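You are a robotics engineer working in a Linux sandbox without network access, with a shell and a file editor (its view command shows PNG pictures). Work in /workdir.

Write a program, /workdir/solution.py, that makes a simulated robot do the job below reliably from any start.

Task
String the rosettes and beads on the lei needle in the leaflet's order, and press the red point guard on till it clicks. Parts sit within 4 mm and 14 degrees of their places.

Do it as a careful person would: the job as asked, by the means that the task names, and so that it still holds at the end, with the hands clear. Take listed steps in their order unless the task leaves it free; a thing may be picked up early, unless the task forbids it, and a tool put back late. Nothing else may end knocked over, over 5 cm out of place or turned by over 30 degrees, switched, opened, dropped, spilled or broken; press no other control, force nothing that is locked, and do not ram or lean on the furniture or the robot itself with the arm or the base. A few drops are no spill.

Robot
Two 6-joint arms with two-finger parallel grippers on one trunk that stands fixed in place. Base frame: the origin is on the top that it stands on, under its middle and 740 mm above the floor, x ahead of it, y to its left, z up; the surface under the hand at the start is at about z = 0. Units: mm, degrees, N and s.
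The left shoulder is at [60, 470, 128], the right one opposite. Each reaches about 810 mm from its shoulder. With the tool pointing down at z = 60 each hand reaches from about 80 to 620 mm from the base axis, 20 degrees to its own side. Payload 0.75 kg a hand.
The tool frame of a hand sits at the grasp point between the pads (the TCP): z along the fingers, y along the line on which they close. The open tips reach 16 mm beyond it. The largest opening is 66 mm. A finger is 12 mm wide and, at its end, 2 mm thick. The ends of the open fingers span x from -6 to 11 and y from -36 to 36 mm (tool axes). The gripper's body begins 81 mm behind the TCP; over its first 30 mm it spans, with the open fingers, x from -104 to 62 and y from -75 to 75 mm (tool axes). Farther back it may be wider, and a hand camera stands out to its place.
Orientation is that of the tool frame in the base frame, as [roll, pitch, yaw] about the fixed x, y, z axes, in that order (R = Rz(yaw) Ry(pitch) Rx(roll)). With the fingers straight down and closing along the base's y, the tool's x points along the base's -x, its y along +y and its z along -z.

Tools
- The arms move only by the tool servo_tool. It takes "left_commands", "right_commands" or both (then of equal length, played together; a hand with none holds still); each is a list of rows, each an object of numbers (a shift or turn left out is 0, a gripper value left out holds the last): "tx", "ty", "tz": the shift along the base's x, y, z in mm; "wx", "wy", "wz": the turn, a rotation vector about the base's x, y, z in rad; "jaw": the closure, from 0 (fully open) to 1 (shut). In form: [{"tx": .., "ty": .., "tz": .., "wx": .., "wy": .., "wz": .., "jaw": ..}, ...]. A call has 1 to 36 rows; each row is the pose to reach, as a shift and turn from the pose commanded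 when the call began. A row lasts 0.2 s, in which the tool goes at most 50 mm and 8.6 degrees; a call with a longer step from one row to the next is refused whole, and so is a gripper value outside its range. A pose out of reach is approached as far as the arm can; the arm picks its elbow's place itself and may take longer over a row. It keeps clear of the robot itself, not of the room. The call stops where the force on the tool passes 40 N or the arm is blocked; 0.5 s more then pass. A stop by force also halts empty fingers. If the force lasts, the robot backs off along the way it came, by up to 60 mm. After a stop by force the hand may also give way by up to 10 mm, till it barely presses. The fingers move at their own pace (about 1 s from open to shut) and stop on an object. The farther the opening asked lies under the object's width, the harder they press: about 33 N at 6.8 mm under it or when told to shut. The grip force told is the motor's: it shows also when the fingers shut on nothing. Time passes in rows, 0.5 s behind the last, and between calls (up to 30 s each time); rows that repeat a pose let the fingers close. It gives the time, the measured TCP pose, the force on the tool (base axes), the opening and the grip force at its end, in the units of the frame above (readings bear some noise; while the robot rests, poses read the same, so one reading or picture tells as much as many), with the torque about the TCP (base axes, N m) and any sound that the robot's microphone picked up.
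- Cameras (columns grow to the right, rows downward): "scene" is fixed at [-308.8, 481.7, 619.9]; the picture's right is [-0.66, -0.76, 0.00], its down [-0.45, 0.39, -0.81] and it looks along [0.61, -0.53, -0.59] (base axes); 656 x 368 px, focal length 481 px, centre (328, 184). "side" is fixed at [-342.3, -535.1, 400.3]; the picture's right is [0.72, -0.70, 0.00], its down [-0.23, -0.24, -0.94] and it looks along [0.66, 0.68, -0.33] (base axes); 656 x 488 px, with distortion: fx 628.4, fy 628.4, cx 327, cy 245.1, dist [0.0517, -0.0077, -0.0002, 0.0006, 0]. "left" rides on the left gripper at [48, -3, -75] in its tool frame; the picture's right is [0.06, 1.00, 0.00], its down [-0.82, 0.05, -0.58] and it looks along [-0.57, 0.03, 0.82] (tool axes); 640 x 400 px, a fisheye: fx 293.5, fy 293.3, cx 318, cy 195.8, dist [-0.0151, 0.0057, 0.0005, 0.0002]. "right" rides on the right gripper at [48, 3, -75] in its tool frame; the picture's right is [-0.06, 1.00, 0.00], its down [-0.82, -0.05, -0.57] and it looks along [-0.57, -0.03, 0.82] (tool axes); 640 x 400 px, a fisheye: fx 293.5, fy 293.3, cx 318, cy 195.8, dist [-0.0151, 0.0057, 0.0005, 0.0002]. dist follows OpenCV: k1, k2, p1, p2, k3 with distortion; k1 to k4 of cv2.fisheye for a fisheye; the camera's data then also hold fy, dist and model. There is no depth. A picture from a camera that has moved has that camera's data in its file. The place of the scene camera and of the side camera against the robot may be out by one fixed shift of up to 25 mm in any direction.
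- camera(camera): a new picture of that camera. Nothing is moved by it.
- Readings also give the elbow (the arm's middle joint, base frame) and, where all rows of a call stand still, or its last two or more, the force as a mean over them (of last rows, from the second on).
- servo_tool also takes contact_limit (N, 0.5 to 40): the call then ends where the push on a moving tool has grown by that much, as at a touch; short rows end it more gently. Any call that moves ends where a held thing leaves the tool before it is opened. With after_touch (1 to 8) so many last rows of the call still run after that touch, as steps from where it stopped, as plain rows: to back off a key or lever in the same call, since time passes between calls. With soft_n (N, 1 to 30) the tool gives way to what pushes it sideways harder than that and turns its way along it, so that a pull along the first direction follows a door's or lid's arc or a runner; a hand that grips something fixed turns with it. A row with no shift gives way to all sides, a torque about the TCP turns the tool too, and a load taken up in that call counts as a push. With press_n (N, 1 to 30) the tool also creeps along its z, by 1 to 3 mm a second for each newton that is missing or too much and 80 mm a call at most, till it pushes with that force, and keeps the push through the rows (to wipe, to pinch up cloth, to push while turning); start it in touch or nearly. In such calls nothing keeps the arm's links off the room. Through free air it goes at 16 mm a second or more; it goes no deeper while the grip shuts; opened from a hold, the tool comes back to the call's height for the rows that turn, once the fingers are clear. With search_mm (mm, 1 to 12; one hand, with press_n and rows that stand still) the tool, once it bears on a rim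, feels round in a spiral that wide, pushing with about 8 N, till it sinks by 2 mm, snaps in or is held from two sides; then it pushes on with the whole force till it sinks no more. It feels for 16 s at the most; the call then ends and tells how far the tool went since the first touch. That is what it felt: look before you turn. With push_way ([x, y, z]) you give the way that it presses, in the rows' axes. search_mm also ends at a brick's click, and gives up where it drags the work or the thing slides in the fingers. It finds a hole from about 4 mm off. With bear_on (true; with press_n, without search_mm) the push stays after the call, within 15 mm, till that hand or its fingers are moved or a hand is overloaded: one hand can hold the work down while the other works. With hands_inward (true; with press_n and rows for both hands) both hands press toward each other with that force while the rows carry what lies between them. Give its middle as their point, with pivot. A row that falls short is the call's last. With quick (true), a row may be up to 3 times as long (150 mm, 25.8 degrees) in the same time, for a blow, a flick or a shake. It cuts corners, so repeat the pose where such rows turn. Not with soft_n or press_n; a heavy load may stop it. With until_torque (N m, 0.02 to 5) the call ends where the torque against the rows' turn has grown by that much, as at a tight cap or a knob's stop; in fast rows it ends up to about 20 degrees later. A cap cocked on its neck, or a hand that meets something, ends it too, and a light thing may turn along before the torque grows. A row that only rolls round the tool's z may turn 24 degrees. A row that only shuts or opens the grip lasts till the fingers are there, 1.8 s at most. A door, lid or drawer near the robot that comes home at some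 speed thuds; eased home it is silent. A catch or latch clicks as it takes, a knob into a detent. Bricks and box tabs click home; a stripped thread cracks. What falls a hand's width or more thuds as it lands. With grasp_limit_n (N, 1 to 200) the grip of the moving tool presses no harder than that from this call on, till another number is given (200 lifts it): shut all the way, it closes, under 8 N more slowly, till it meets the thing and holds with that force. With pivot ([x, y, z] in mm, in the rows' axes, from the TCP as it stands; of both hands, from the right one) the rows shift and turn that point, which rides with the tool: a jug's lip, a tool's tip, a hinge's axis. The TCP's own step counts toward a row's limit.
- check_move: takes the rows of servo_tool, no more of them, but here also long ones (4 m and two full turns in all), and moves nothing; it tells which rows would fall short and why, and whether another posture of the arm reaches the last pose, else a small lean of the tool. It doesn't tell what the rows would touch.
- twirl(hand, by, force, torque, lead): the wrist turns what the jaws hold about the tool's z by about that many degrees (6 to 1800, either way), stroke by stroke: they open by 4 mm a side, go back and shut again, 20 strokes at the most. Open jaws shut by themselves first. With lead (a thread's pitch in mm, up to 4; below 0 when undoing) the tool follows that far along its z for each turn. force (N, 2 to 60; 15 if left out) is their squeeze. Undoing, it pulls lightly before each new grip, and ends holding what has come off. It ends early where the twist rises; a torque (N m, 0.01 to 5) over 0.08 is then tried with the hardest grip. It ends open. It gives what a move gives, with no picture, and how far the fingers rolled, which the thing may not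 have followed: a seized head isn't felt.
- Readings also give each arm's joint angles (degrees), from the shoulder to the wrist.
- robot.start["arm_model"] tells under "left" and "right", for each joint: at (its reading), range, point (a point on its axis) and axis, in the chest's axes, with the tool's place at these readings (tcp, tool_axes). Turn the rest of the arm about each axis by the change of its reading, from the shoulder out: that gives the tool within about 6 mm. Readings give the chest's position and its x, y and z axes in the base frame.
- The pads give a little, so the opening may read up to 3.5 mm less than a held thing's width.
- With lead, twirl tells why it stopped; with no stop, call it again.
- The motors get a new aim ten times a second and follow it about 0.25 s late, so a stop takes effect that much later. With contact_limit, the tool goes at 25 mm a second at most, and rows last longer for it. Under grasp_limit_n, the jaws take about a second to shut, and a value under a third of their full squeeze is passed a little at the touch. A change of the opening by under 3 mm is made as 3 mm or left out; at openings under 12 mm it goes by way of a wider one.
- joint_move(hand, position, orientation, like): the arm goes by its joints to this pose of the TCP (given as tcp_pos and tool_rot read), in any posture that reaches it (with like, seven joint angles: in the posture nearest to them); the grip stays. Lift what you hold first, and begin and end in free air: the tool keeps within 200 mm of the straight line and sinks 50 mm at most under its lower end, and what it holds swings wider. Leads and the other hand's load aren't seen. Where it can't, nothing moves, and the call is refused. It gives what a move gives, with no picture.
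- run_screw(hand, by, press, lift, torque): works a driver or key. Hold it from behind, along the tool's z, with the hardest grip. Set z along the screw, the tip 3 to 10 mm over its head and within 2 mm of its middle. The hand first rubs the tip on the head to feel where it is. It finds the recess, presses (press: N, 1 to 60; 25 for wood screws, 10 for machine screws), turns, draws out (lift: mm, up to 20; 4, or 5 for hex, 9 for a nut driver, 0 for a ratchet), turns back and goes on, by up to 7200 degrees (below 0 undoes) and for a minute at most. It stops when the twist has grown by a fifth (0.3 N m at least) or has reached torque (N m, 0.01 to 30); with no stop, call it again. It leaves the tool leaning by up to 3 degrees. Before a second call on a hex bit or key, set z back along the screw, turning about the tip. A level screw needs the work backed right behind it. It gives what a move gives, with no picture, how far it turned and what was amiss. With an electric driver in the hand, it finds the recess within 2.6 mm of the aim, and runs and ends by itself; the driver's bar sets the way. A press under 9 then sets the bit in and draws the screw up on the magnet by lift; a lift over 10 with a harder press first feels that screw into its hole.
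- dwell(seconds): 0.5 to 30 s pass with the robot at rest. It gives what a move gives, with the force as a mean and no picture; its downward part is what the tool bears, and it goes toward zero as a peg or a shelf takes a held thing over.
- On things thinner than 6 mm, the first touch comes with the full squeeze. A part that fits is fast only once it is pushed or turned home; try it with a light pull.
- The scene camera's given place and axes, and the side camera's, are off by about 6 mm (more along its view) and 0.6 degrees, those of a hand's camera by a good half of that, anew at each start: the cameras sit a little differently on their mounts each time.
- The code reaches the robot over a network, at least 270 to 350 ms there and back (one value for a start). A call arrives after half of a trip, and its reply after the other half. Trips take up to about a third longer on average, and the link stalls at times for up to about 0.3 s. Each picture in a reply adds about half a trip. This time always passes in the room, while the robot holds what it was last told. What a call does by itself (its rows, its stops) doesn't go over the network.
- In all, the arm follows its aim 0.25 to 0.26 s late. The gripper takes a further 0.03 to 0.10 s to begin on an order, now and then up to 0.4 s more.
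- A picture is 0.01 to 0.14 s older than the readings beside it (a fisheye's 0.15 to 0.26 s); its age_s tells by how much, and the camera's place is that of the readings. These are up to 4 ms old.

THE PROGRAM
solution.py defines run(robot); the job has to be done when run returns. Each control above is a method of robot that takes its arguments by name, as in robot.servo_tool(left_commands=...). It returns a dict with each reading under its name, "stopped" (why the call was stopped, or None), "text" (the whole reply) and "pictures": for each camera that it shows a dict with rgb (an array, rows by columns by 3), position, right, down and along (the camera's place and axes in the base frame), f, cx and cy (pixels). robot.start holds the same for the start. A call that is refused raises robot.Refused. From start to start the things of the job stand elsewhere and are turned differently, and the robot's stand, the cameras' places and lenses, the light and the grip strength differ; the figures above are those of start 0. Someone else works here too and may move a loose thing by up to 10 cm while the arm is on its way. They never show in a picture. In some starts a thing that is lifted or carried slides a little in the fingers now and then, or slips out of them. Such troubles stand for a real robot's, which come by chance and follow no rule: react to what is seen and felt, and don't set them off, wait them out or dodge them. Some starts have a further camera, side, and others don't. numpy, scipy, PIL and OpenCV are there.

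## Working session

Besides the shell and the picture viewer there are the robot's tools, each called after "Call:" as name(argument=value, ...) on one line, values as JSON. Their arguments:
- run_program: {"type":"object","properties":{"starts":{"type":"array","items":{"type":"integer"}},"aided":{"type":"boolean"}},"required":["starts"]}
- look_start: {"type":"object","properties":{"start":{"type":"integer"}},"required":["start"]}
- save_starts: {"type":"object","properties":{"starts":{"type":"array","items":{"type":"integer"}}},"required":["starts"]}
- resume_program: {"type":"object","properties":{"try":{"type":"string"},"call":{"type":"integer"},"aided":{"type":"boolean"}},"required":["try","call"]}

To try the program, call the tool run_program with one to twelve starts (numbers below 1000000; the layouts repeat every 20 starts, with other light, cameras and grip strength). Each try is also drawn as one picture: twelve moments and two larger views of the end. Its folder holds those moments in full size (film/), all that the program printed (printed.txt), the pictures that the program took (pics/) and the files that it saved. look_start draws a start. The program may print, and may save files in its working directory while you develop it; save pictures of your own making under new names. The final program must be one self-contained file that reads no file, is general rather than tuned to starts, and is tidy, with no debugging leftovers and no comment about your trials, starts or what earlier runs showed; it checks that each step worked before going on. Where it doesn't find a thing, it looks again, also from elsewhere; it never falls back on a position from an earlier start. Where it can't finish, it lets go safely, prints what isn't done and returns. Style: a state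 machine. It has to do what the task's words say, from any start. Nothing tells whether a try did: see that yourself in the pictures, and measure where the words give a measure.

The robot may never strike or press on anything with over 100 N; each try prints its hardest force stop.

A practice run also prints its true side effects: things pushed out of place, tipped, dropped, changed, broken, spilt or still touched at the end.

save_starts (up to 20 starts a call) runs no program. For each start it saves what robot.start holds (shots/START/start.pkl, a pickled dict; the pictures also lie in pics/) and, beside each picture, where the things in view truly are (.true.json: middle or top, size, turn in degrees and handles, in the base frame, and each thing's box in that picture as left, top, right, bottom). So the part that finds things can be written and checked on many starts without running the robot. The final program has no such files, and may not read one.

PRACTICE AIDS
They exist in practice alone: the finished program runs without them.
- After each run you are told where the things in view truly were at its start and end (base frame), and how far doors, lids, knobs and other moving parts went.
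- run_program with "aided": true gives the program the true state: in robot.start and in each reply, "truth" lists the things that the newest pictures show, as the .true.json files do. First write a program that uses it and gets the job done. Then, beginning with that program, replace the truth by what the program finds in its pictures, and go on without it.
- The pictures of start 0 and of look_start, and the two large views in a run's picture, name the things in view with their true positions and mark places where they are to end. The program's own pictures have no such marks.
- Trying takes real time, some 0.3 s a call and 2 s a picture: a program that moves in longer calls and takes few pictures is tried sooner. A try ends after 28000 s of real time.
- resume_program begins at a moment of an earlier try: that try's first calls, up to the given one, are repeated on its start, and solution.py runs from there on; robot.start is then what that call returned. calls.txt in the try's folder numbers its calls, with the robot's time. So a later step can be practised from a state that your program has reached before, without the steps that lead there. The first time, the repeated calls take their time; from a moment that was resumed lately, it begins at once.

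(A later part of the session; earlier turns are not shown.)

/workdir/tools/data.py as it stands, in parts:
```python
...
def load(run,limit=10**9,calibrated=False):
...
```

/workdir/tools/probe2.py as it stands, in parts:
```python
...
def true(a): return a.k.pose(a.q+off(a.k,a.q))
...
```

```bash
cd /workdir && cat src/b_view.py src/c_room.py
```

```text
# ----------------------------------------------------------------------------- pictures

class View:
    """A hand camera's picture, with the joint readings and the opening at which it was taken."""

    def __init__(self, arm, picture):
        self.arm, self.q, self.width = arm, arm.q.copy(), arm.width
        self.rgb = np.asarray(picture["rgb"], np.uint8)
        self.focal = np.array([picture["f"], picture["fy"]])
        self.middle = np.array([picture["cx"], picture["cy"]])
        self.dist = np.r_[picture["dist"][3::-1], 1.0]

    def eye(self):
        """The camera's place and axes in the base frame, by the arm's present calibration."""
        return self.arm.eye(self.q)

    def pixels(self, local):
        """Where points given in the camera's axes show in the picture."""
        side = np.maximum(norm(local[..., :2]), 1e-9)
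        angle = np.arctan2(side, local[..., 2])
        return self.middle + self.focal * local[..., :2] * (angle * np.polyval(self.dist, angle ** 2) / side)[..., None]

    def project(self, points):
        place, axes = self.eye()
        return self.pixels((np.asarray(points, float) - place) @ axes)

    def rays(self, pixels):
        """Directions in the base frame along which the camera sees these pixels."""
        plane = (np.asarray(pixels, float) - self.middle) / self.focal
        spread = angle = np.maximum(norm(plane), 1e-9)
        for _ in range(5):
            angle = spread / np.polyval(self.dist, angle ** 2)
        local = np.concatenate([plane * (np.sin(angle) / spread)[..., None], np.cos(angle)[..., None]], -1)
        return local @ self.eye()[1].T

    def on_level(self, pixels, height):
        """The points at this height that the pixels show."""
        place, rays = self.eye()[0], self.rays(pixels)
        return place + rays * ((height - place[2]) / np.minimum(rays[..., 2], -1e-3))[..., None]

    def colours(self, pixels):
        """The white-balanced colours at these pixels."""
        at = np.asarray(pixels, np.float32)
        found = cv2.remap(self.rgb.astype(np.float32), at.reshape(len(at), -1, 2), None, cv2.INTER_LINEAR)
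        return found.reshape(at.shape[:-1] + (3,)) / self.arm.white

    def level(self):
        """The usual brightness of the lit surroundings."""
        bright = self.rgb[::4, ::4].max(-1)
        return float(np.median(bright[bright > 0.55 * np.percentile(bright, 85)]))

    def hidden(self):
        """Where the fingers, other large dark things or the lens's rim hide the table."""
        dark = (cv2.blur(self.rgb, (3, 3)).max(-1) < 0.47 * self.level()).astype(np.uint8)
        _, labels, stats, _ = cv2.connectedComponentsWithStats(dark)
        edge = np.unique(np.r_[labels[-1], labels[:, 0], labels[:, -1]])
        mask = np.isin(labels, edge[(edge > 0) & (stats[edge, cv2.CC_STAT_AREA] > 1500)]).astype(np.uint8)
        mask[[0, -1]] = mask[:, [0, -1]] = 1
        return cv2.dilate(mask, np.ones((3, 3)))


def neutral(pictures):
    """The colour cast that the pictures have in common."""
    rgb = np.concatenate([np.asarray(p, float)[::4, ::4].reshape(-1, 3) for p in pictures])
    logs = np.log(rgb[(rgb.min(1) > 80) & (rgb.max(1) < 245)])
    return np.exp(np.median(logs - logs.mean(1, keepdims=True), 0)).astype(np.float32)


def tint(rgb):
    """Colour without brightness, as a complex number: its angle is the hue, its size the strength."""
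    r, g, b = np.moveaxis(np.log(rgb + 12), -1, 0)
    return (2 * r - g - b) / 3 + 1j * (g - b) / np.sqrt(3)


def coloured(shade, kind):
    """Which tints are those of this kind of thing."""
    turned = shade * np.exp(-1j * np.radians(kind.hue))
    return (turned.real > kind.strength) & (np.abs(turned.imag) < 0.36 * turned.real)


@dataclass
class Sighting:
    """A thing seen in one picture."""
    kind: Kind
    view: View
    pixel: np.ndarray

    def place(self):
        return self.view.on_level(self.pixel, usual_height(self.kind))


def usual_height(kind):
    return 21.0 if kind.form == "rosette" else BOARD_TOP + min(kind.half, kind.radius) - 2 * (kind is not STAND)


def disc(radius):
    return cv2.getStructuringElement(cv2.MORPH_ELLIPSE, (2 * radius + 1,) * 2)


def sightings(view, kinds=KINDS, height=18.0, step=1.25):
    """All that looks like one of the kinds, sought in a map of the table drawn from the picture."""
    eye = view.eye()[0]
    reach = np.arange(-1.45, 1.45, step / (eye[2] - height)) * (eye[2] - height)
    xs, ys = (reach[(low < eye[i] + reach) & (eye[i] + reach < high)] + eye[i]
              for i, (low, high) in enumerate(((-150, 700), (-680, 680))))
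    grid = np.stack([*np.meshgrid(xs, ys, indexing="ij"), np.full((len(xs), len(ys)), height)], -1)
    pixels = view.project(grid).astype(np.float32)
    hidden = cv2.remap(view.hidden(), pixels, None, cv2.INTER_NEAREST, borderValue=1) > 0
    hidden[[0, -1]] = hidden[:, [0, -1]] = True
    rgb = cv2.GaussianBlur(view.colours(pixels), (0, 0), 0.7)
    shade, bright = tint(rgb), np.clip(rgb.max(-1), 1, 255)
    ground = cv2.medianBlur(bright.astype(np.uint8), 2 * int(38 / step) + 1) + 1.0
    found = []
    for kind in kinds:
        if kind is BLACK:
            mask = (bright < 0.58 * ground) & (np.abs(shade) < 0.2)
        elif kind is WHITE:
            mask = (np.abs(np.log(bright / ground)) > 0.17) & (np.abs(shade) < 0.12)
        else:
            mask = coloured(shade, kind)
        mask = cv2.morphologyEx((mask & ~hidden).astype(np.uint8), cv2.MORPH_CLOSE, disc(3 if kind.form == "rosette" else 1))
        mask = cv2.morphologyEx(ndimage.binary_fill_holes(mask).astype(np.uint8), cv2.MORPH_OPEN, disc(int(kind.radius / 3 / step) + 1))
        for contour in cv2.findContours(mask, cv2.RETR_EXTERNAL, cv2.CHAIN_APPROX_NONE)[0]:
            hull = cv2.convexHull(contour)
            moments = cv2.moments(hull)
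            if moments["m00"] < 20:
                continue
            column, row = moments["m10"] / moments["m00"], moments["m01"] / moments["m00"]
            place = np.array([xs[0] + row * step, ys[0] + column * step, height])
            slant = 1 / unit(eye - place)[2]
            stretch = slant if kind.form in ("bead", "guard") else 1 + 0.3 * (slant - 1)
            size = (np.sqrt(moments["m00"] / np.pi / stretch) + 0.5) * step / (8.2 if kind is GUARD else kind.radius)
            low, high = np.linalg.eigvalsh([[moments["mu20"], moments["mu11"]], [moments["mu11"], moments["mu02"]]])
            inside = cv2.fillConvexPoly(np.zeros_like(mask), hull, 1)
            rim = cv2.dilate(inside, disc(3)) > cv2.dilate(inside, disc(1))
            plausible = (0.72 < size < 1.25 and cv2.contourArea(contour) > 0.85 * moments["m00"]
                         and np.sqrt(high / low) < stretch * (1.8 if kind is GUARD else 1.3)
                         and hidden[rim].mean() < 0.04 and np.mean(np.abs(shade[rim]) < 0.19) > 0.6)
            if kind is WHITE:
                plausible = plausible and bright[inside > 0].mean() > 0.75 * ground[inside > 0].mean()
            if plausible:
                found.append(Sighting(kind, view, view.project(place)))
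    return found


# ----------------------------------------------------------------------------- keeping clear

TRAVEL_HEIGHT = 285.0
FINGER_BALLS = np.array([(1, 12, 6.5), (2, 1, 9), (5, -14, 12), (9, -34, 18), (14, -60, 25)], float)  # out, z, radius
BODY_BALLS = np.array([(0, y, -100, 28) for y in (-52, -18, 18, 52)]
                      + [(-78, 0, -105, 33), (-42, 0, -115, 25), (50, 0, -82, 18),
                         (0, 0, -135, 36), (0, 0, -170, 38), (0, 0, -205, 44)], float)
FINGERS = slice(0, 2 * len(FINGER_BALLS))
BODY = slice(2 * len(FINGER_BALLS), None)


def arm_balls(chain, q, opening):
    """Centres and radii of balls that wrap the fingers, the hand and the arm at these joint angles."""
    p, rot, points, _ = chain.links(q)
    fingers = [(0, side * (opening / 2 + out), z, radius) for side in (-1, 1) for out, z, radius in FINGER_BALLS]
    hand = np.vstack([fingers, BODY_BALLS])
    shoulder, elbow, wrist = (points[..., i, None, :] for i in (1, 2, 4))
    steps = np.linspace(0.15, 1, 7)[:, None]
    centres = [p[..., None, :] + hand[:, :3] @ np.swapaxes(rot, -1, -2),
               wrist + (elbow - wrist) * steps, shoulder + (elbow - shoulder) * steps[2:]]
    return np.concatenate(centres, -2), np.r_[hand[:, 3], 48, 44, 34, 32, 32, 38, 45, [40] * 5]


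class Room:
    """What an arm has to keep clear of: upright posts, balls, the leaflet's easel and the table."""

    def __init__(self, arm, other, posts, easel):
        trunk = [(-0.3 * max(z - 90, 0), 0, z, 28) for z in range(110, 600, 30)]
        centres, radii = arm_balls(other.chain, other.joints(), other.width)
        bases = [(0, 0, 50, 110)] + [(*a.chain.shoulder[:2], *size) for a in (arm, other) for size in ((112, 25), (70, 160))]
        self.arm, self.easel = arm, easel
        self.balls = np.vstack([trunk, np.c_[centres, radii + 10]])
        self.posts = np.array(bases + list(posts), float)

    def gaps(self, q, opening):
        """The free space round each of the arm's balls."""
        centres, radii = arm_balls(self.arm.chain, q, opening)
        sideways = norm(centres[..., None, :2] - self.posts[:, :2]) - self.posts[:, 2]
        above = centres[..., None, 2] - self.posts[:, 3]
        gaps = np.hypot(np.maximum(sideways, 0), np.maximum(above, 0)).min(-1)
        gaps = np.minimum(gaps, (norm(centres[..., None, :] - self.balls[:, :3]) - self.balls[:, 3]).min(-1))
        gaps = np.minimum(gaps, (centres @ self.easel[:, :3].T - self.easel[:, 3]).max(-1))
        gaps[..., BODY] = np.minimum(gaps[..., BODY], centres[..., BODY, 2] - BOARD_TOP)
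        return (gaps - radii)[..., :-5]

    def rise(self, q, top):
        """Joint angles along the way straight up from q to this height, or as far as the arm reaches."""
        chain, path = self.arm.chain, [q]
        p, rot = chain.pose(q)
        for z in np.linspace(p[2], max(top, p[2]), int(np.ceil(max(top - p[2], 0) / 15)) + 1)[1:]:
            higher = chain.follow(np.r_[p[:2], z], rot, path[-1])
            if not chain.allows(higher):
                break
            path.append(higher)

    def route(self, goal, opening, load=0.0):
        """Legs of joint angles that lead to the goal: up, across and down again."""
        chain, start = self.arm.chain, self.arm.joints()
        hub = chain.solve(np.r_[chain.shoulder[:2] + 300 * flat(-45 * self.arm.side)[:2], 320], attitude(135 * self.arm.side, 0))
        for top, by_hub in ((0, 0), (110, 0), (TRAVEL_HEIGHT, 0), (TRAVEL_HEIGHT + 45, 0), (TRAVEL_HEIGHT, 1), (0, 1)):
            up, down = self.rise(start, top), self.rise(goal, top)[::-1]
            stops = [up[-1]] + [np.r_[hub[:5], (start[5] + goal[5]) / 2]] * by_hub + [down[0]]
            across_ = np.vstack([np.linspace(a, b, int(np.degrees(np.abs(b - a).max()) / 1.5) + 2)
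                                 for a, b in zip(stops, stops[1:])])
            tips = chain.pose(across_)[0]
            gaps = self.gaps(across_, opening)
            gaps[:, FINGERS] -= load
            short = norm(tips - tips[0]).max() < 90 and np.degrees(np.abs(goal - start).max()) < 25
            wanted = min(18.0, gaps[0].min() - 3, gaps[-1].min() - 3) if short else 18.0
            if gaps.min() >= wanted and (short or tips[:, 2].min() > 85) and self.gaps(down, opening).min() > -3:
                return [leg for leg in (up, across_, down) if len(leg) > 1]
        return None
```

```bash
cd /workdir && cat src/d_arm.py src/e_survey.py
```

```text
# ----------------------------------------------------------------------------- arms

class Trouble(Exception):
    """A step did not come out as it should."""


class Arm:
    """One arm: its readings, its calibration and the ways it moves. Poses are true ones unless named as read."""

    def __init__(self, robot, hand):
        self.robot, self.hand = robot, hand
        self.side = 1 if hand == "left" else -1
        self.chain = Chain(robot.start, hand)
        self.errors = np.zeros(17)  # joint offsets (6), sag (5), shift (3) and turn (3) of the camera's mount
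        self.heard = []
        self.white = neutral([robot.start["pictures"][hand]["rgb"]])
        self.note(robot.start)
        self.aim = p, rot = self.chain.pose(self.q)
        picture = robot.start["pictures"][hand]
        self.mount = (rot.T @ (np.array(picture["position"]) - p),
                      rot.T @ squared_up(np.transpose([picture[k] for k in ("right", "down", "along")])))

    def note(self, reply):
        """Take over the readings of a reply."""
        def reading(name):
            return np.array(reply[f"{self.hand}_{name}"], float)

        rot = Rotation.from_euler("xyz", reading("tool_rot"), degrees=True).as_matrix()
        coarse = np.radians(reading("joint angles"))[self.chain.live]
        fine = self.chain.follow(reading("tcp_pos"), rot, coarse)
        self.q = coarse if fine is None else fine
        self.force, self.width = reading("force"), float(reading("grip_width"))
        if reply.get("heard"):
            self.heard.append(str(reply["heard"]))

    def bend(self, q, errors=None):
        """How far the true joint angles lie from their readings."""
        errors = self.errors if errors is None else errors
        p, rot, points, axes = self.chain.links(q)
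        levers = np.cross(axes, (p - 110 * rot[..., 2])[..., None, :] - points)[..., 2] / 300
        return np.radians(errors[:6] + np.r_[0, errors[6:11]] * levers)

    def joints(self):
        return self.q + self.bend(self.q)

    def pose(self):
        return self.chain.pose(self.joints())

    def camera_in_tool(self, errors=None):
        errors = self.errors if errors is None else errors
        return self.mount[0] + errors[11:14], turn(np.radians(errors[14:17])) @ self.mount[1]

    def eye(self, q, errors=None):
        p, rot = self.chain.pose(q + self.bend(q, errors))
        place, axes = self.camera_in_tool(errors)
        return p + rot @ place, rot @ axes

    def look(self):
        return View(self, self.robot.camera(camera=self.hand)["pictures"][self.hand])

    def play(self, poses, opening=None, **options):
        """Run through poses as read; a stop or a pose out of reach raises Trouble."""
        rows = []
        for p, rot in poses:
            step = np.r_[p - self.aim[0], turn_vector(rot @ self.aim[1].T)]
            rows.append(dict(zip(("tx", "ty", "tz", "wx", "wy", "wz"), map(float, step))))
            if opening is not None:
                rows[-1]["jaw"] = float(np.clip(1 - opening / WIDEST, 0, 1))
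        try:
            reply = self.robot.servo_tool(**{self.hand + "_commands": rows}, **options)
        except self.robot.Refused as refusal:
            raise Trouble(f"a move was refused ({refusal})")
        self.note(reply)
        self.aim = poses[-1]
        if reply["stopped"] or "out of reach" in reply["text"]:
            self.aim = self.chain.pose(self.q)
            raise Trouble(f"the {self.hand} arm did not get through its move ({reply['stopped'] or 'out of reach'})")

    def travel(self, legs, opening=None, pace=30.0):
        """Follow legs of true joint angles, resting a moment at the end of each."""
        poses = [self.aim]
        for leg in legs:
            for p, rot in zip(*self.chain.pose(leg - self.bend(leg))):
                poses += [(p, rot)]
            poses += [poses[-1]]
        poses = paced(poses, pace) + [poses[-1]]
        for first in range(0, len(poses), 36):
            self.play(poses[first:first + 36], opening)

    def nudge(self, shift, rows=1, **options):
        p, rot = self.aim
        self.play([(p + np.asarray(shift, float) * (i + 1) / rows, rot) for i in range(rows)], **options)

    def set_opening(self, opening, **options):
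        self.play([self.aim] * 6, opening, **options)


def paced(poses, pace):
    """Rows along a string of poses, none longer than the pace or than a small turn; repeated poses stay."""
    rows, last = [], poses[0]
    for i in range(1, len(poses)):
        here, after = poses[i], poses[min(i + 1, len(poses) - 1)]
        if here is not after and here is not poses[i - 1] and stride(last, after, pace) <= 1:
            continue
        count = max(1, int(np.ceil(stride(last, here, pace))))
        spin = turn_vector(here[1] @ last[1].T)
        rows += [(last[0] + (here[0] - last[0]) * k / count, turn(spin * k / count) @ last[1])
                 for k in range(1, count + 1)]
        last = here
    return rows


def stride(a, b, pace):
    return max(norm(b[0] - a[0]) / pace, np.degrees(norm(turn_vector(b[1] @ a[1].T))) / 7)


# ----------------------------------------------------------------------------- calibration and survey

FINGER_END = 17.0
ERROR_SPREAD = np.r_[1.0, 1.2, 1.2, 1.5, 1.5, 2.5, [1.0] * 5, [4.0] * 3, [0.8] * 3]


def finger_corners(width):
    """The inner corners of the finger ends on the camera's side, in the tool frame."""
    return np.array([(6.0, side * (width / 2 + 0.4), FINGER_END) for side in (-1, 1)])


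def seen_corners(view):
    """Where those corners show in a picture: the index and pixel of each one that stands out clearly."""
    place, axes = view.arm.camera_in_tool()
    for index, guess in enumerate(view.pixels((finger_corners(view.width) - place) @ axes)):
        inward, zoom, reach = 1 - 2 * index, 4, 26
        patch = cv2.getRectSubPix(view.rgb, (2 * reach + 1,) * 2, tuple(guess), patchType=cv2.CV_32F).mean(-1)
        patch = cv2.resize(cv2.GaussianBlur(patch, (0, 0), 0.6), None, fx=zoom, fy=zoom, interpolation=cv2.INTER_CUBIC)
        limit, corner = 0.5 * view.level(), None
        for _ in range(2):
            labels = ndimage.label(patch < limit)[0]
            rows, columns = np.nonzero(labels == max(np.bincount(labels[-1], minlength=2)[1:].argmax() + 1, 1))
            if not len(rows):
                break
            best = np.argmax(0.6 * inward * columns - 0.8 * rows)
            corner = np.array([columns[best], rows[best]])
            near = patch[max(corner[1] - 6 * zoom, 0):corner[1] + 6 * zoom, max(corner[0] - 6 * zoom, 0):corner[0] + 6 * zoom]
            limit = (np.percentile(near, 3) + np.percentile(near, 60)) / 2
        if corner is not None and np.all((corner > 4 * zoom) & (corner < len(patch) - 4 * zoom)):
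            yield index, guess + (corner + 0.5) / zoom - 0.5 - reach


def grouped(found, gate):
    """Sightings gathered by the thing that they show, the most often seen first."""
    groups, left = [], list(found)
    places = {id(s): s.place() for s in found}
    while left:
        def company(seed):
            nearest = {}
            for s in sorted(left, key=lambda s: -norm(places[id(s)] - places[id(seed)])):
                if s.kind is seed.kind and norm(places[id(s)] - places[id(seed)]) < gate:
                    nearest[id(s.view)] = s
            return list(nearest.values())

        groups.append(max(map(company, left), key=len))
        left = [s for s in left if not any(s is t for t in groups[-1])]
    return groups


def adjust(arms, groups, corners):
    """Fit the arms' errors and the things' places to the sightings and the finger corners; gives the places."""
    views = list({id(s.view): s.view for group in groups for s in group}.values())
    heights = np.array([usual_height(group[0].kind) for group in groups])
    slack = np.array([1.5 if group[0].kind.form in ("rosette", "disc") else 6.0 for group in groups])
    seen = [[(i, s.pixel) for i, group in enumerate(groups) for s in group if s.view is view] for view in views]
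    seen = [(view, [i for i, _ in pairs], np.array([pixel for _, pixel in pairs])) for view, pairs in zip(views, seen)]
    size = len(ERROR_SPREAD)

    def softened(misses):
        return (misses / (1 + (norm(misses)[:, None] / 2.5) ** 2) ** 0.25).ravel()

    def misses(x):
        places, out = x[2 * size:].reshape(-1, 3), []
        for arm, errors in zip(arms, (x[:size], x[size:2 * size])):
            own = [entry for entry in seen if entry[0].arm is arm]
            eyes = arm.eye(np.array([view.q for view, _, _ in own]).reshape(-1, 6), errors)
            out += [softened((view.pixels((places[which] - eye) @ axes) - pixels) / 0.8)
                    for (view, which, pixels), eye, axes in zip(own, *eyes)]
            place, axes = arm.camera_in_tool(errors)
            tips = [(view, finger_corners(view.width)[index], pixel) for view, index, pixel in corners if view.arm is arm]
            if tips:
                lens, points, pixels = tips[0][0], np.array([t[1] for t in tips]), np.array([t[2] for t in tips])
                out.append(softened((lens.pixels((points - place) @ axes) - pixels) / 0.8))
            out.append(errors / ERROR_SPREAD)
        return np.concatenate(out + [(places[:, 2] - heights) / slack])

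    guess = [arm.errors for arm in arms] + [np.median([s.place() for s in group], 0) for group in groups]
    x = optimize.least_squares(misses, np.concatenate(guess), ftol=1e-4, max_nfev=25).x
    for arm, errors in zip(arms, (x[:size], x[size:2 * size])):
        arm.errors = errors
    return x[2 * size:].reshape(-1, 3)


def crossing(starts, rays, other_starts, other_rays):
    """Where pairs of rays come closest, and by how much they miss each other there."""
    normal = np.cross(rays, other_rays)
    along = np.sum(np.cross(other_starts - starts, other_rays) * normal, -1) / np.maximum(norm(normal) ** 2, 1e-9)
    return starts + rays * along[:, None], np.abs(np.sum((other_starts - starts) * unit(normal), -1))


def find_easel(views):
    """The planes that bound the leaflet on its easel (outward normal, offset), from its print seen in stereo."""
    sift, prints = cv2.SIFT_create(contrastThreshold=0.03), []
    ys, zs = np.meshgrid(np.arange(480, -480, -1.0), np.arange(330, -60, -1.0))
    for view in views:
        pixels = view.project(np.stack([430 + 0.5 * zs, ys, zs], -1)).astype(np.float32)
        free = cv2.remap(1 - view.hidden(), pixels, None, cv2.INTER_NEAREST)
        face = cv2.remap(cv2.cvtColor(view.rgb, cv2.COLOR_RGB2GRAY), pixels, None, cv2.INTER_CUBIC)
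        marks, looks = sift.detectAndCompute(face, cv2.erode(free, disc(4)))
        if len(marks) > 10:
            columns, rows = np.array([mark.pt for mark in marks]).astype(int).T
            prints.append((view.eye()[0], view.rays(pixels[rows, columns]), looks))
    points = [np.zeros((0, 3))]
    for i, (eye, rays, looks) in enumerate(prints):
        for other_eye, other_rays, other_looks in prints[:i]:
            pairs = [(a.queryIdx, a.trainIdx) for a, b in cv2.BFMatcher().knnMatch(looks, other_looks, 2) if a.distance < 0.8 * b.distance]
            if pairs and norm(eye - other_eye) > 60:
                first, second = np.transpose(pairs)
                spots, miss = crossing(eye, rays[first], other_eye, other_rays[second])
                points.append(spots[(miss < 4) & (spots[:, 0] > 250) & (spots[:, 2] > 15) & (spots[:, 2] < 320)])
    points, best = np.vstack(points), np.zeros((0, 3))
    for trio in np.random.default_rng(0).integers(0, max(len(points), 1), (400 * (len(points) > 2), 3)):
        normal = unit(np.cross(*(points[trio[1:]] - points[trio[0]])))
        on_plane = points[np.abs((points - points[trio[0]]) @ normal) < 4]
        if 0.25 < abs(normal[2]) < 0.65 and len(on_plane) > len(best):
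            best = on_plane
    if len(best) < 25:
        return None
    middle = best.mean(0)
    front = np.linalg.svd(best - middle, full_matrices=False)[2][2]
    front *= np.sign(front[2])
    side = unit(np.cross(UP, front))
    ends = np.percentile(best @ side, [1, 99])
    unseen = max(LEAFLET_WIDTH - np.ptp(ends), 0) + 5
    return np.array([(*front, front @ middle + 4), (*side, ends[1] + unseen), (*-side, unseen - ends[0]), (*UP, LEAFLET_TOP)])
```

```bash
cd /workdir && cat dev/rec.py dev/survey.py tools/build.py tools/data.py tools/mont.py; cat /tmp/t4.py; cat /tmp/t2.py
```

```text
import pickle, os
np.set_printoptions(suppress=True, linewidth=200, precision=2)
REC = []; _OUT = []
def pr(*a):
    if not _OUT: _OUT.append(open('out.txt', 'a'))
    print(*a, file=_OUT[0], flush=True)
def _look(self):
    rep = self.robot.camera(camera=self.hand); pic = rep['pictures'][self.hand]
    v = View(self, pic); v.truth = rep.get('truth'); v.index = len(REC)
    import sys; f = sys._getframe(1); tag = f.f_code.co_name + '<' + f.f_back.f_code.co_name
    r = dict(hand=self.hand, q=self.q.copy(), width=self.width, pic=pic, truth=v.truth, errors=self.errors.copy(), tag=tag, note=NOTE[0])
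    REC.append(1)
    r['pic'] = dict(pic); r['pic']['rgb'] = cv2.imencode('.png', np.asarray(pic['rgb']))[1]
    with open('views.pkl', 'ab') as fh: pickle.dump(r, fh)
    return v
NOTE = ['']
Arm.look = _look
def dump_start(robot): pickle.dump({k: v for k, v in robot.start.items()}, open('start.pkl', 'wb'))
BOARD_TOP = 9.0
SURVEY = [(290, 120, 310, -175, -25, 66), (350, 130, 310, -100, 25, 66), (250, 60, 300, -95, 35, 40), (130, 90, 300, -110, 25, 66),
          (170, 200, 300, -150, 30, 50), (280, 270, 300, -80, 35, 20), (240, 380, 300, 180, 15, 66), (300, 310, 310, 115, 10, 66)]
def run(robot):
    dump_start(robot)
    arms = [Arm(robot, h) for h in HANDS]
    easel = np.array([[-1, 0, 0, -480.], [0, 0, 1, 270.]])
    for arm in arms:
        p, rot = arm.pose(); arm.nudge([0, 0, max(0, 300 - p[2])], 4)
    def go(arm, x, y, z, heading, lean, opening):
        q = arm.chain.solve(np.array([x, y * arm.side, z], float), attitude(heading * arm.side, lean))
        if q is None: pr('unreachable', x, y, z, heading, lean); return False
        legs = Room(arm, arms[1 - arms.index(arm)], [(300, 0, 300, 215)], easel).route(q, 66)
        if legs is None: pr('no route', x, y, z, heading, lean); return False
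        arm.travel(legs, opening); return True
    park = (300, 480, 320, 180, 0, 66)
    go(arms[1], *park)
    for arm in arms:
        for s in SURVEY:
            if go(arm, *s): arm.look()
        go(arm, *park)
    robot.camera(camera='scene')
import sys,glob,os
os.chdir('/workdir')
s=''.join(open(f).read() for f in sorted(glob.glob('src/[a-z]_*.py')))
open('tools/sol.py','w').write(s)
if len(sys.argv)>1 and sys.argv[1]!='final': s+='\n\n'+''.join(open(f'dev/{a}.py').read() for a in sys.argv[1:])
if len(sys.argv)>1: open('solution.py','w').write(s)
import sys,pickle,glob,os,json
sys.path.insert(0,'/workdir/tools'); sys.path.insert(0,'/workdir')
import sol; from sol import *
from mont import mont
np.set_printoptions(suppress=True,linewidth=200,precision=2)
class Fake:
    class Refused(Exception): pass
    def __init__(s,start): s.start=start
def rundir(run): return sorted(glob.glob(f'/workdir/runs/{run}*'))[0] if not os.path.isdir(f'/workdir/runs/{run}') else f'/workdir/runs/{run}'
def load(run,limit=10**9,calibrated=False):
    d=rundir(run); robot=Fake(pickle.load(open(d+'/start.pkl','rb'))); arms={h:Arm(robot,h) for h in HANDS}; views=[]
    with open(d+'/views.pkl','rb') as f:
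        while len(views)<limit:
            try: r=pickle.load(f)
            except EOFError: break
            a=arms[r['hand']]; a.q=r['q']; a.width=r['width']; r['pic']['rgb']=cv2.imdecode(r['pic']['rgb'],1)
            if calibrated: a.errors=r['errors']
            v=View(a,r['pic']); v.truth=r['truth']; v.tag=r['tag']; v.note=r['note']; v.index=len(views); views.append(v)
    return robot,arms,views
def bgr(v): return np.ascontiguousarray(v.rgb[...,::-1])
def label(im,t): cv2.putText(im,str(t),(5,15),0,.5,(0,0,255),1); return im
def layout(n):
    T={}
    for f in glob.glob(f'/workdir/shots/{n%20}/pics/*.true.json'):
        for t in json.load(open(f))['things']: T[(t['name'],tuple(t['centre']))]=t
    return list(T.values())
import sys,cv2,numpy as np,glob,os
def mont(ims,cols,out='view/a.png'):
    h=max(i.shape[0] for i in ims); w=max(i.shape[1] for i in ims)
    ims=[cv2.copyMakeBorder(i if i.ndim==3 else cv2.cvtColor(i,cv2.COLOR_GRAY2BGR),0,h-i.shape[0],0,w-i.shape[1],0) for i in ims]
    while len(ims)%cols: ims.append(ims[0]*0)
    cv2.imwrite(out,np.vstack([np.hstack(ims[i:i+cols]) for i in range(0,len(ims),cols)]))
if __name__=='__main__':
    # mont.py run cols scale [crop x0,y0,x1,y1|-] idx...
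    run=glob.glob(f'runs/{sys.argv[1]}*')[0]; cols=int(sys.argv[2]); sc=float(sys.argv[3]); crop=sys.argv[4]
    fs=sorted(glob.glob(run+'/pics/*.png'),key=lambda f:(int(os.path.basename(f).split('_')[0]),f))
    ims=[]
    for i in sys.argv[5:]:
        f=fs[int(i)]; im=cv2.imread(f)
        if crop!='-':
            x0,y0,x1,y1=map(int,crop.split(',')); im=im[y0:y1,x0:x1]
        im=cv2.resize(im,None,fx=sc,fy=sc,interpolation=cv2.INTER_CUBIC if sc>1 else cv2.INTER_AREA)
        cv2.putText(im,i+' '+os.path.basename(f),(5,15),0,.5,(0,0,255),1); ims.append(im)
    mont(ims,cols)
import sys,time; sys.path.insert(0,'/workdir/tools')
from data import *
for run in sys.argv[1:]:
    r,a,V=load(run); arms=[a[h] for h in HANDS]; n=int(run.split('start')[1]); T=layout(n)
    for h in HANDS: a[h].white=neutral([v.rgb for v in V if v.arm is a[h]])
    t=time.time(); S=[s for v in V for s in sightings(v)]; C=[(v,i,p) for v in V for i,p in seen_corners(v)]; t1=time.time()
    G=[g for g in grouped(S,40) if len(g)>=3]; adjust(arms,G,C); t2=time.time()
    E=find_easel(V); t3=time.time()
    G=[g for g in grouped(S,14) if len(g)>=2]; P=adjust(arms,G,C)
    print(run,'times',np.diff([t,t1,t2,t3,time.time()]),'corners',len(C)); print(arms[0].errors,arms[1].errors,sep='\n')
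    L=[t for t in T if 'leaflet' in t['name']][0]; c=np.array(L['centre'])
    if E is not None:
        y0,y1=sorted([(E[i,3]-E[i,0]*(c[0]-96))/E[i,1] for i in (1,2)]); print(' easel n',E[0,:3],'foot x err %.1f'%((E[0,3]-E[0,1]*c[1])/E[0,0]-c[0]+96),'y err %.0f %.0f'%(y0-c[1]+210,y1-c[1]-210),L['yaw'])
    out=[]
    for g,p in zip(G,P):
        tt=min((t for t in T if g[0].kind.name in t['name']),key=lambda t:norm(np.array(t['centre'][:2])-p[:2])); e=p-tt['centre']
        res=np.mean([norm(s.view.project(p)-s.pixel) for s in g]); out.append('%s%d %s r%.1f'%(g[0].kind.name[:3],len(g),np.round(e,1) if abs(e[0])<10 else 'FALSE'+str(p.round()),res))
    print('  '+' | '.join(out))
    for arm in arms:
        pl,ax=arm.camera_in_tool(); R=np.array([np.r_[v.width,i,v.pixels((finger_corners(v.width)[i]-pl)@ax)-p] for v,i,p in C if v.arm is arm]); print('  tips',[ (w,np.median(R[(abs(R[:,0]-w)<3)&(R[:,1]==i),2:],0).round(1).tolist()) for w in (66,20) for i in (0,1) if ((abs(R[:,0]-w)<3)&(R[:,1]==i)).any()], 'out',(norm(R[:,2:])>2).sum())
import sys,pickle,time; sys.path.insert(0,'/workdir')
import os; os.chdir('/tmp')
from solution import *
class Fake:
    class Refused(Exception): pass
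    def __init__(s,n): s.start=pickle.load(open(f'/workdir/shots/{n}/start.pkl','rb'))
    def camera(s,camera): return dict(pictures=s.start['pictures'])
def play(self,poses,opening=None,**k):
    last=self.aim
    for p in poses:
        assert stride(last,p,45)<1.2; last=p
        self.q=self.chain.follow(*p,self.q)
    self.aim=poses[-1]; print(self.hand,len(poses),poses[-1][0],np.degrees(self.q))
Arm.play=play
t=time.time(); run(Fake(0)); print(time.time()-t)
```

```bash
cd /workdir && cat tools/dev_arm.py tools/probe2.py tools/probe_base.py; ls runs; ls runs/014_start0 runs/014_start0/pics; python3 -c "
import json,glob
for f in sorted(glob.glob('shots/7/pics/*scene.true.json')):
    d=json.load(open(f)); 
    for t in d['things']: print(t)
"
```

```text
import sys,pickle; sys.path.insert(0,'/workdir/src')
from a_geom import *
BAND=np.radians([.25,.7,.45,.2,.25,.2])
OUT=open('out.txt','w'); LOG=[]
np.set_printoptions(suppress=True,linewidth=200,precision=2)
def pr(*a): print(*a,file=OUT,flush=True)
class Arm:
    def __init__(s,robot,h):
        s.r=robot; s.h=h; s.k=Chain(robot.start,h); s.take(robot.start); s.aim=s.q.copy(); s.mid=np.zeros(6)
    def take(s,rep):
        s.rep=rep; s.p=np.array(rep[s.h+'_tcp_pos']); s.R=Rotation.from_euler('xyz',rep[s.h+'_tool_rot'],degrees=True).as_matrix()
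        s.q=s.k.follow(s.p,s.R,np.radians(rep[s.h+'_joint angles'])[s.k.live]); s.F=np.array(rep[s.h+'_force']); s.w=rep[s.h+'_grip_width']
    def play(s,qs,jaw=None,**kw):
        p0,R0=s.k.pose(s.aim); rows=[]
        for q in qs:
            p,R=s.k.pose(q); row=dict(zip(('tx','ty','tz','wx','wy','wz'),map(float,np.r_[p-p0,turn_vector(R@R0.T)])))
            if jaw is not None: row['jaw']=jaw
            rows.append(row)
        q0=s.q.copy(); rep=s.r.servo_tool(**{s.h+'_commands':rows},**kw); s.take(rep); s.aim=np.array(qs[-1])
        extra={k:v for k,v in rep.items() if not k.startswith(('left_','right_','chest','text','truth','time','pictures','stopped')) and 'allow' not in k and 'so far' not in k}
        if rep['stopped'] or extra: pr('  !!',rep['stopped'],extra)
        if rep['stopped'] or any('reach' in k for k in extra): s.aim=s.q-s.mid
        LOG.append(dict(tag='go',h=s.h,q=s.q,aim=s.aim,t=rep['time_s'],F=s.F))
        return q0
    def joint(s,q,step=30,**kw):
        while True:
            p0,R0=s.k.pose(s.aim); p1,R1=s.k.pose(q); d=q-s.aim
            n=int(np.ceil(max(norm(p1-p0)/step,np.degrees(np.abs(d).sum())/9,np.degrees(np.abs(d).max())/6,1)))
            qs=[s.aim+d*(i+1)/n for i in range(n)]
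            s.play(qs[:24],**kw)
            if n<=24 or s.rep['stopped']: return
    def go(s,p,R,**kw):
        q=s.k.solve(np.array(p,float),R); assert q is not None,(p,R); s.joint(q-s.mid,**kw)
    def to(s,qd,pace=4.,**kw):
        e=qd-s.q; move=np.abs(e)>np.radians(.05)
        a0=np.where(move,s.q-s.mid+np.sign(e)*BAND,s.q-s.mid); a1=a0+e*move
        n=int(np.ceil(max(norm(s.k.pose(qd)[0]-s.p)/pace,np.degrees(np.abs(e).max())/3,1)))
        q0=s.play([a0+(a1-a0)*(i+1)/n for i in range(n)],**kw)
        m=s.q-q0; est=s.q-s.aim+np.sign(e)*BAND
        ok=move&(m*np.sign(e)>np.radians(.08)); stuck=move&~ok
        s.mid=np.where(ok,s.mid+.7*(est-s.mid),np.where(stuck,s.mid-.5*e,s.mid))
    def settle(s,p,R,tol=.5,n=8,**kw):
        p=np.array(p,float)
        for i in range(n):
            e=p-s.p; w=turn_vector(R@s.R.T)
            if norm(e[:2])<tol and abs(e[2])<2*tol and np.degrees(norm(w))<1.2: break
            if norm(e)<2.5 and np.degrees(norm(w))<1.0:
                J=s.k.jacobian(s.q)[:3]; W=np.diag([1,1,.4]); lam=np.array([300,300,200,25,25,1e4])
                qd=s.q+np.linalg.solve(J.T@W@W@J+np.diag(lam**2.),J.T@W@W@e)
            else: qd=s.k.follow(p,R,s.q)
            s.to(qd,**kw)
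        return i,p-s.p
    def jaw(s,j,**kw): s.play([s.aim]*7,jaw=j,**kw)
    def cam(s,c=None,tag=''):
        rep=s.r.camera(camera=c or s.h); s.truth=rep.get('truth'); LOG.append(dict(tag='cam '+tag,h=s.h,q=s.q,pictures=rep['pictures'],truth=s.truth,rep={k:v for k,v in s.rep.items() if k not in('truth','text')})); return rep
    def find(s,name,near):
        T=[t for t in s.truth if t['name']==name]; return min(T,key=lambda t:norm(np.array(t['centre'])-near)) if T else None
def save(): pickle.dump(LOG,open('log.pkl','wb'))
import sys; sys.path.insert(0,'/workdir/tools')
from dev_arm import *
X=np.array([0.27,0.75,-0.22,-1.15,1.1,2.25]); G=np.array([0,0.56,0.37,-0.5,-1.48,-0.24])
def off(k,q):
    p,R,P,A=k.links(q); c=p-R[:,2]*110; return np.radians(X+G*np.cross(A,c-P)[:,2]/300)
def true(a): return a.k.pose(a.q+off(a.k,a.q))
def read(a,p,R):
    q=a.k.solve(p,R); return a.k.pose(q-off(a.k,q))
def shift(a,d,n=1,**kw):
    p,R=a.k.pose(a.aim); a.play([a.k.follow(p+np.array(d)*(i+1)/n,R,a.aim) for i in range(n)],**kw)
def creep(a,p,tol=.5,n=10,**kw):
    for i in range(n):
        e=p-true(a)[0]
        if norm(e[:2])<tol and abs(e[2])<2*tol: break
        shift(a,e*(1 if norm(e)>2 else .8),int(norm(e)/5)+1,**kw)
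    pr('   creep',i,p-true(a)[0])
def pick(L,name,c,g,w,Rp,force):
    c=np.array(c,float); g=np.array(g,float); p=c-Rp@g-[2,0,0]
    L.go(*read(L,np.r_[p[:2],260],Rp),jaw=max(0,1-(w+16)/66)); L.go(*read(L,p+[0,0,30],Rp)); L.settle(*read(L,p+[0,0,20],Rp),tol=1.5,n=3); L.cam()
    creep(L,p+[0,0,6],1.); creep(L,p,.6); L.cam()
    L.jaw(1,grasp_limit_n=force); pr(name,'grip',L.w,L.rep['left_gripper_force'],L.F); L.cam(); pr(L.find(name,c))
    for i in range(3): shift(L,[0,0,8],2); pr('  w',L.w,L.rep['left_gripper_force'])
    L.go(*read(L,np.r_[p[:2],260],Rp)); pr('  w',L.w,L.rep['left_gripper_force'])
def held(L,g): p,R=true(L); return p+R@g
def measure(L,name,tip,R,g,h=30):
    gs=[]
    for d in ([-25,20,h],[25,20,h+5],[0,35,h],[0,0,h+10],[3.3,1.4,h],[-1.5,-2.3,h-3]):
        L.go(*read(L,tip+d-R@g,R)); L.cam(); p,Q=true(L); gs.append(Q.T@(np.array(L.find(name,tip)['centre'])-p))
    pr('g',np.mean(gs,0),np.std(gs,0)); return np.mean(gs,0)
def attempt(L,name,tip,R,g,half,depth=10):
    L.go(*read(L,tip+[0,0,half+28]-R@g,R))
    tr=[]
    for i in range(30):
        e=tip-held(L,g); gap=-e[2]-half
        if gap<-depth: break
        dz=-min(5,max(1.5,gap*.4)); z0=held(L,g)[2]
        shift(L,[e[0]*.7,e[1]*.7,dz]); e=held(L,g)-tip; tr.append(np.r_[e[:2],e[2]-half,L.F])
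        if len(tr)>4 and gap<2 and tr[-4][2]-tr[-1][2]<1.5: break
    pr(np.array(tr).T.round(1)); L.cam(); pr('   ',[(L.find(n,tip)['centre'],L.find(n,tip)['tilt']) for n in(name,'needle stand')])
    return tr[-1][2]<-depth+1
import numpy as np, pickle, time, os
from scipy.spatial.transform import Rotation as Rot
LOG=[]; VERB=False
def rot(r): return Rot.from_euler('xyz',r,degrees=True).as_matrix()
DOWN=np.diag([-1.,1,-1])
def Rz(a): return Rot.from_euler('z',a,degrees=True).as_matrix()
def Ry(a): return Rot.from_euler('y',a,degrees=True).as_matrix()
def Rx(a): return Rot.from_euler('x',a,degrees=True).as_matrix()
class P:
    def __init__(s,robot):
        s.r=robot; s.last=robot.start; s.cmd={}
        for h in('left','right'):
            s.cmd[h]=(np.array(robot.start[h+'_tcp_pos']),rot(robot.start[h+'_tool_rot']))
        s.log('start',robot.start)
    def log(s,tag,rep):
        d={k:v for k,v in rep.items() if k!='text'}
        d['tag']=tag; d['cmd']=dict(s.cmd); LOG.append(d)
    def pose(s,h): return np.array(s.last[h+'_tcp_pos']),rot(s.last[h+'_tool_rot'])
    def go(s,h,p,R,jaw=None,step=35,hold=1,**kw):
        p0,R0=s.cmd[h]; p=np.array(p,float)
        d=p-p0; w=Rot.from_matrix(R@R0.T).as_rotvec()
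        n=int(max(1,np.ceil(np.linalg.norm(d)/step),np.ceil(np.degrees(np.linalg.norm(w))/7)))
        rows=[]
        for i in list(range(1,n+1))+[n]*hold:
            a=i/n
            row=dict(zip(('tx','ty','tz','wx','wy','wz'),[float(x) for x in np.r_[d*a,w*a]]))
            if jaw is not None: row['jaw']=jaw
            rows.append(row)
        rep=s.r.servo_tool(**{h+'_commands':rows},**kw)
        s.cmd[h]=(p,R); s.last=rep; s.log('go '+h,rep)
        q,Q=s.pose(h)
        if VERB: print(h,rep["time_s"],"cmd",p.round(1),"err",(q-p).round(1),"F",rep[h+"_force"],"w",rep[h+"_grip_width"],rep["stopped"])
        return rep
    def cam(s,c,tag=''):
        rep=s.r.camera(camera=c); 
        d=dict(s.last); d.pop('truth',None); d.update(rep); s.log('cam '+c+' '+tag,d); return rep
    def save(s): pickle.dump(LOG,open('log.pkl','wb'))
002_start0
004_start0
005_start0
005_start5
006_start0
007_start0
008_start0
009_start0
010_start0
011_start0
012_start0
013_start0
014_start0
015_start2
015_start6
016_start1189
016_start12
016_start14
016_start17
016_start18
016_start221
016_start7
016_start8
runs/014_start0:
calls.txt
film
film.png
log.pkl
out.txt
pics
printed.txt
solution.py

runs/014_start0/pics:
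154_side.json
154_side.png
160_left.json
160_left.png
165_left.json
165_left.png
168_left.json
168_left.png
171_left.json
171_left.png
{'name': 'large black bead', 'centre': [124.0, -216.0, 11.0], 'size': [27.0, 27.0, 22.0], 'yaw': 55.0, 'tilt': 180, 'foot_top_z': [0.0, 22.0], 'box': [394, 280, 410, 296]}
{'name': 'blue rosette', 'centre': [230.0, 235.0, 21.0], 'size': [48.0, 48.0, 8.0], 'yaw': -90.0, 'tilt': 0, 'foot_top_z': [17.0, 25.0], 'box': [263, 147, 284, 160]}
{'name': 'purple bead', 'centre': [180.0, 111.0, 16.0], 'size': [18.0, 18.0, 14.0], 'yaw': -137.0, 'tilt': 0, 'foot_top_z': [9.0, 23.0], 'box': [290, 184, 299, 192]}
{'name': 'pink rosette', 'centre': [230.0, 75.0, 21.0], 'size': [48.0, 48.0, 8.0], 'yaw': -90.0, 'tilt': 0, 'foot_top_z': [17.0, 25.0], 'box': [311, 175, 334, 191]}
{'name': 'green bead', 'centre': [149.0, -369.0, 9.0], 'size': [18.0, 18.0, 14.0], 'yaw': -163.0, 'tilt': 132, 'foot_top_z': [-4.0, 21.0], 'box': [486, 328, 498, 340]}
{'name': 'white rosette', 'centre': [230.0, 155.0, 21.0], 'size': [48.0, 48.0, 8.0], 'yaw': -90.0, 'tilt': 0, 'foot_top_z': [17.0, 25.0], 'box': [286, 161, 308, 175]}
{'name': 'large black bead', 'centre': [110.0, -59.0, 11.0], 'size': [27.0, 27.0, 22.0], 'yaw': 124.0, 'tilt': 180, 'foot_top_z': [0.0, 22.0], 'box': [323, 239, 337, 254]}
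{'name': 'pink rosette', 'centre': [320.0, 155.0, 21.0], 'size': [48.0, 48.0, 8.0], 'yaw': -90.0, 'tilt': 0, 'foot_top_z': [17.0, 25.0], 'box': [315, 145, 335, 158]}
{'name': 'purple bead', 'centre': [379.0, -160.0, 16.0], 'size': [18.0, 18.0, 14.0], 'yaw': 103.0, 'tilt': 0, 'foot_top_z': [9.0, 23.0], 'box': [451, 197, 460, 205]}
{'name': 'white rosette', 'centre': [320.0, 235.0, 21.0], 'size': [48.0, 48.0, 8.0], 'yaw': -90.0, 'tilt': 0, 'foot_top_z': [17.0, 25.0], 'box': [291, 132, 311, 145]}
{'name': 'green bead', 'centre': [373.0, 38.0, 16.0], 'size': [18.0, 18.0, 14.0], 'yaw': 145.0, 'tilt': 0, 'foot_top_z': [9.0, 23.0], 'box': [374, 160, 382, 167]}
{'name': 'blue rosette', 'centre': [320.0, 75.0, 21.0], 'size': [48.0, 48.0, 8.0], 'yaw': -90.0, 'tilt': 0, 'foot_top_z': [17.0, 25.0], 'box': [340, 158, 361, 172]}
{'name': 'point guard', 'centre': [334.0, -214.0, 16.0], 'size': [14.0, 14.0, 21.0], 'yaw': 140.0, 'tilt': 90, 'foot_top_z': [8.0, 24.0], 'box': [463, 219, 472, 230]}
{'name': 'lei leaflet', 'centre': [556.0, 25.0, 133.0], 'size': [420.0, 193.0, 265.0], 'yaw': -95.0, 'tilt': 0, 'foot_top_z': [0.0, 265.0], 'box': [343, 18, 548, 196]}
{'name': 'needle stand', 'centre': [260.0, -50.0, 103.0], 'size': [110.0, 110.0, 188.0], 'yaw': -90.0, 'tilt': 0, 'foot_top_z': [9.0, 197.0], 'box': [350, 128, 405, 224]}
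{'name': 'lei needle board', 'centre': [295.0, -50.0, 12.0], 'size': [660.0, 260.0, 23.0], 'yaw': -90.0, 'tilt': 0, 'foot_top_z': [0.0, 23.0], 'box': [240, 121, 569, 334]}
```

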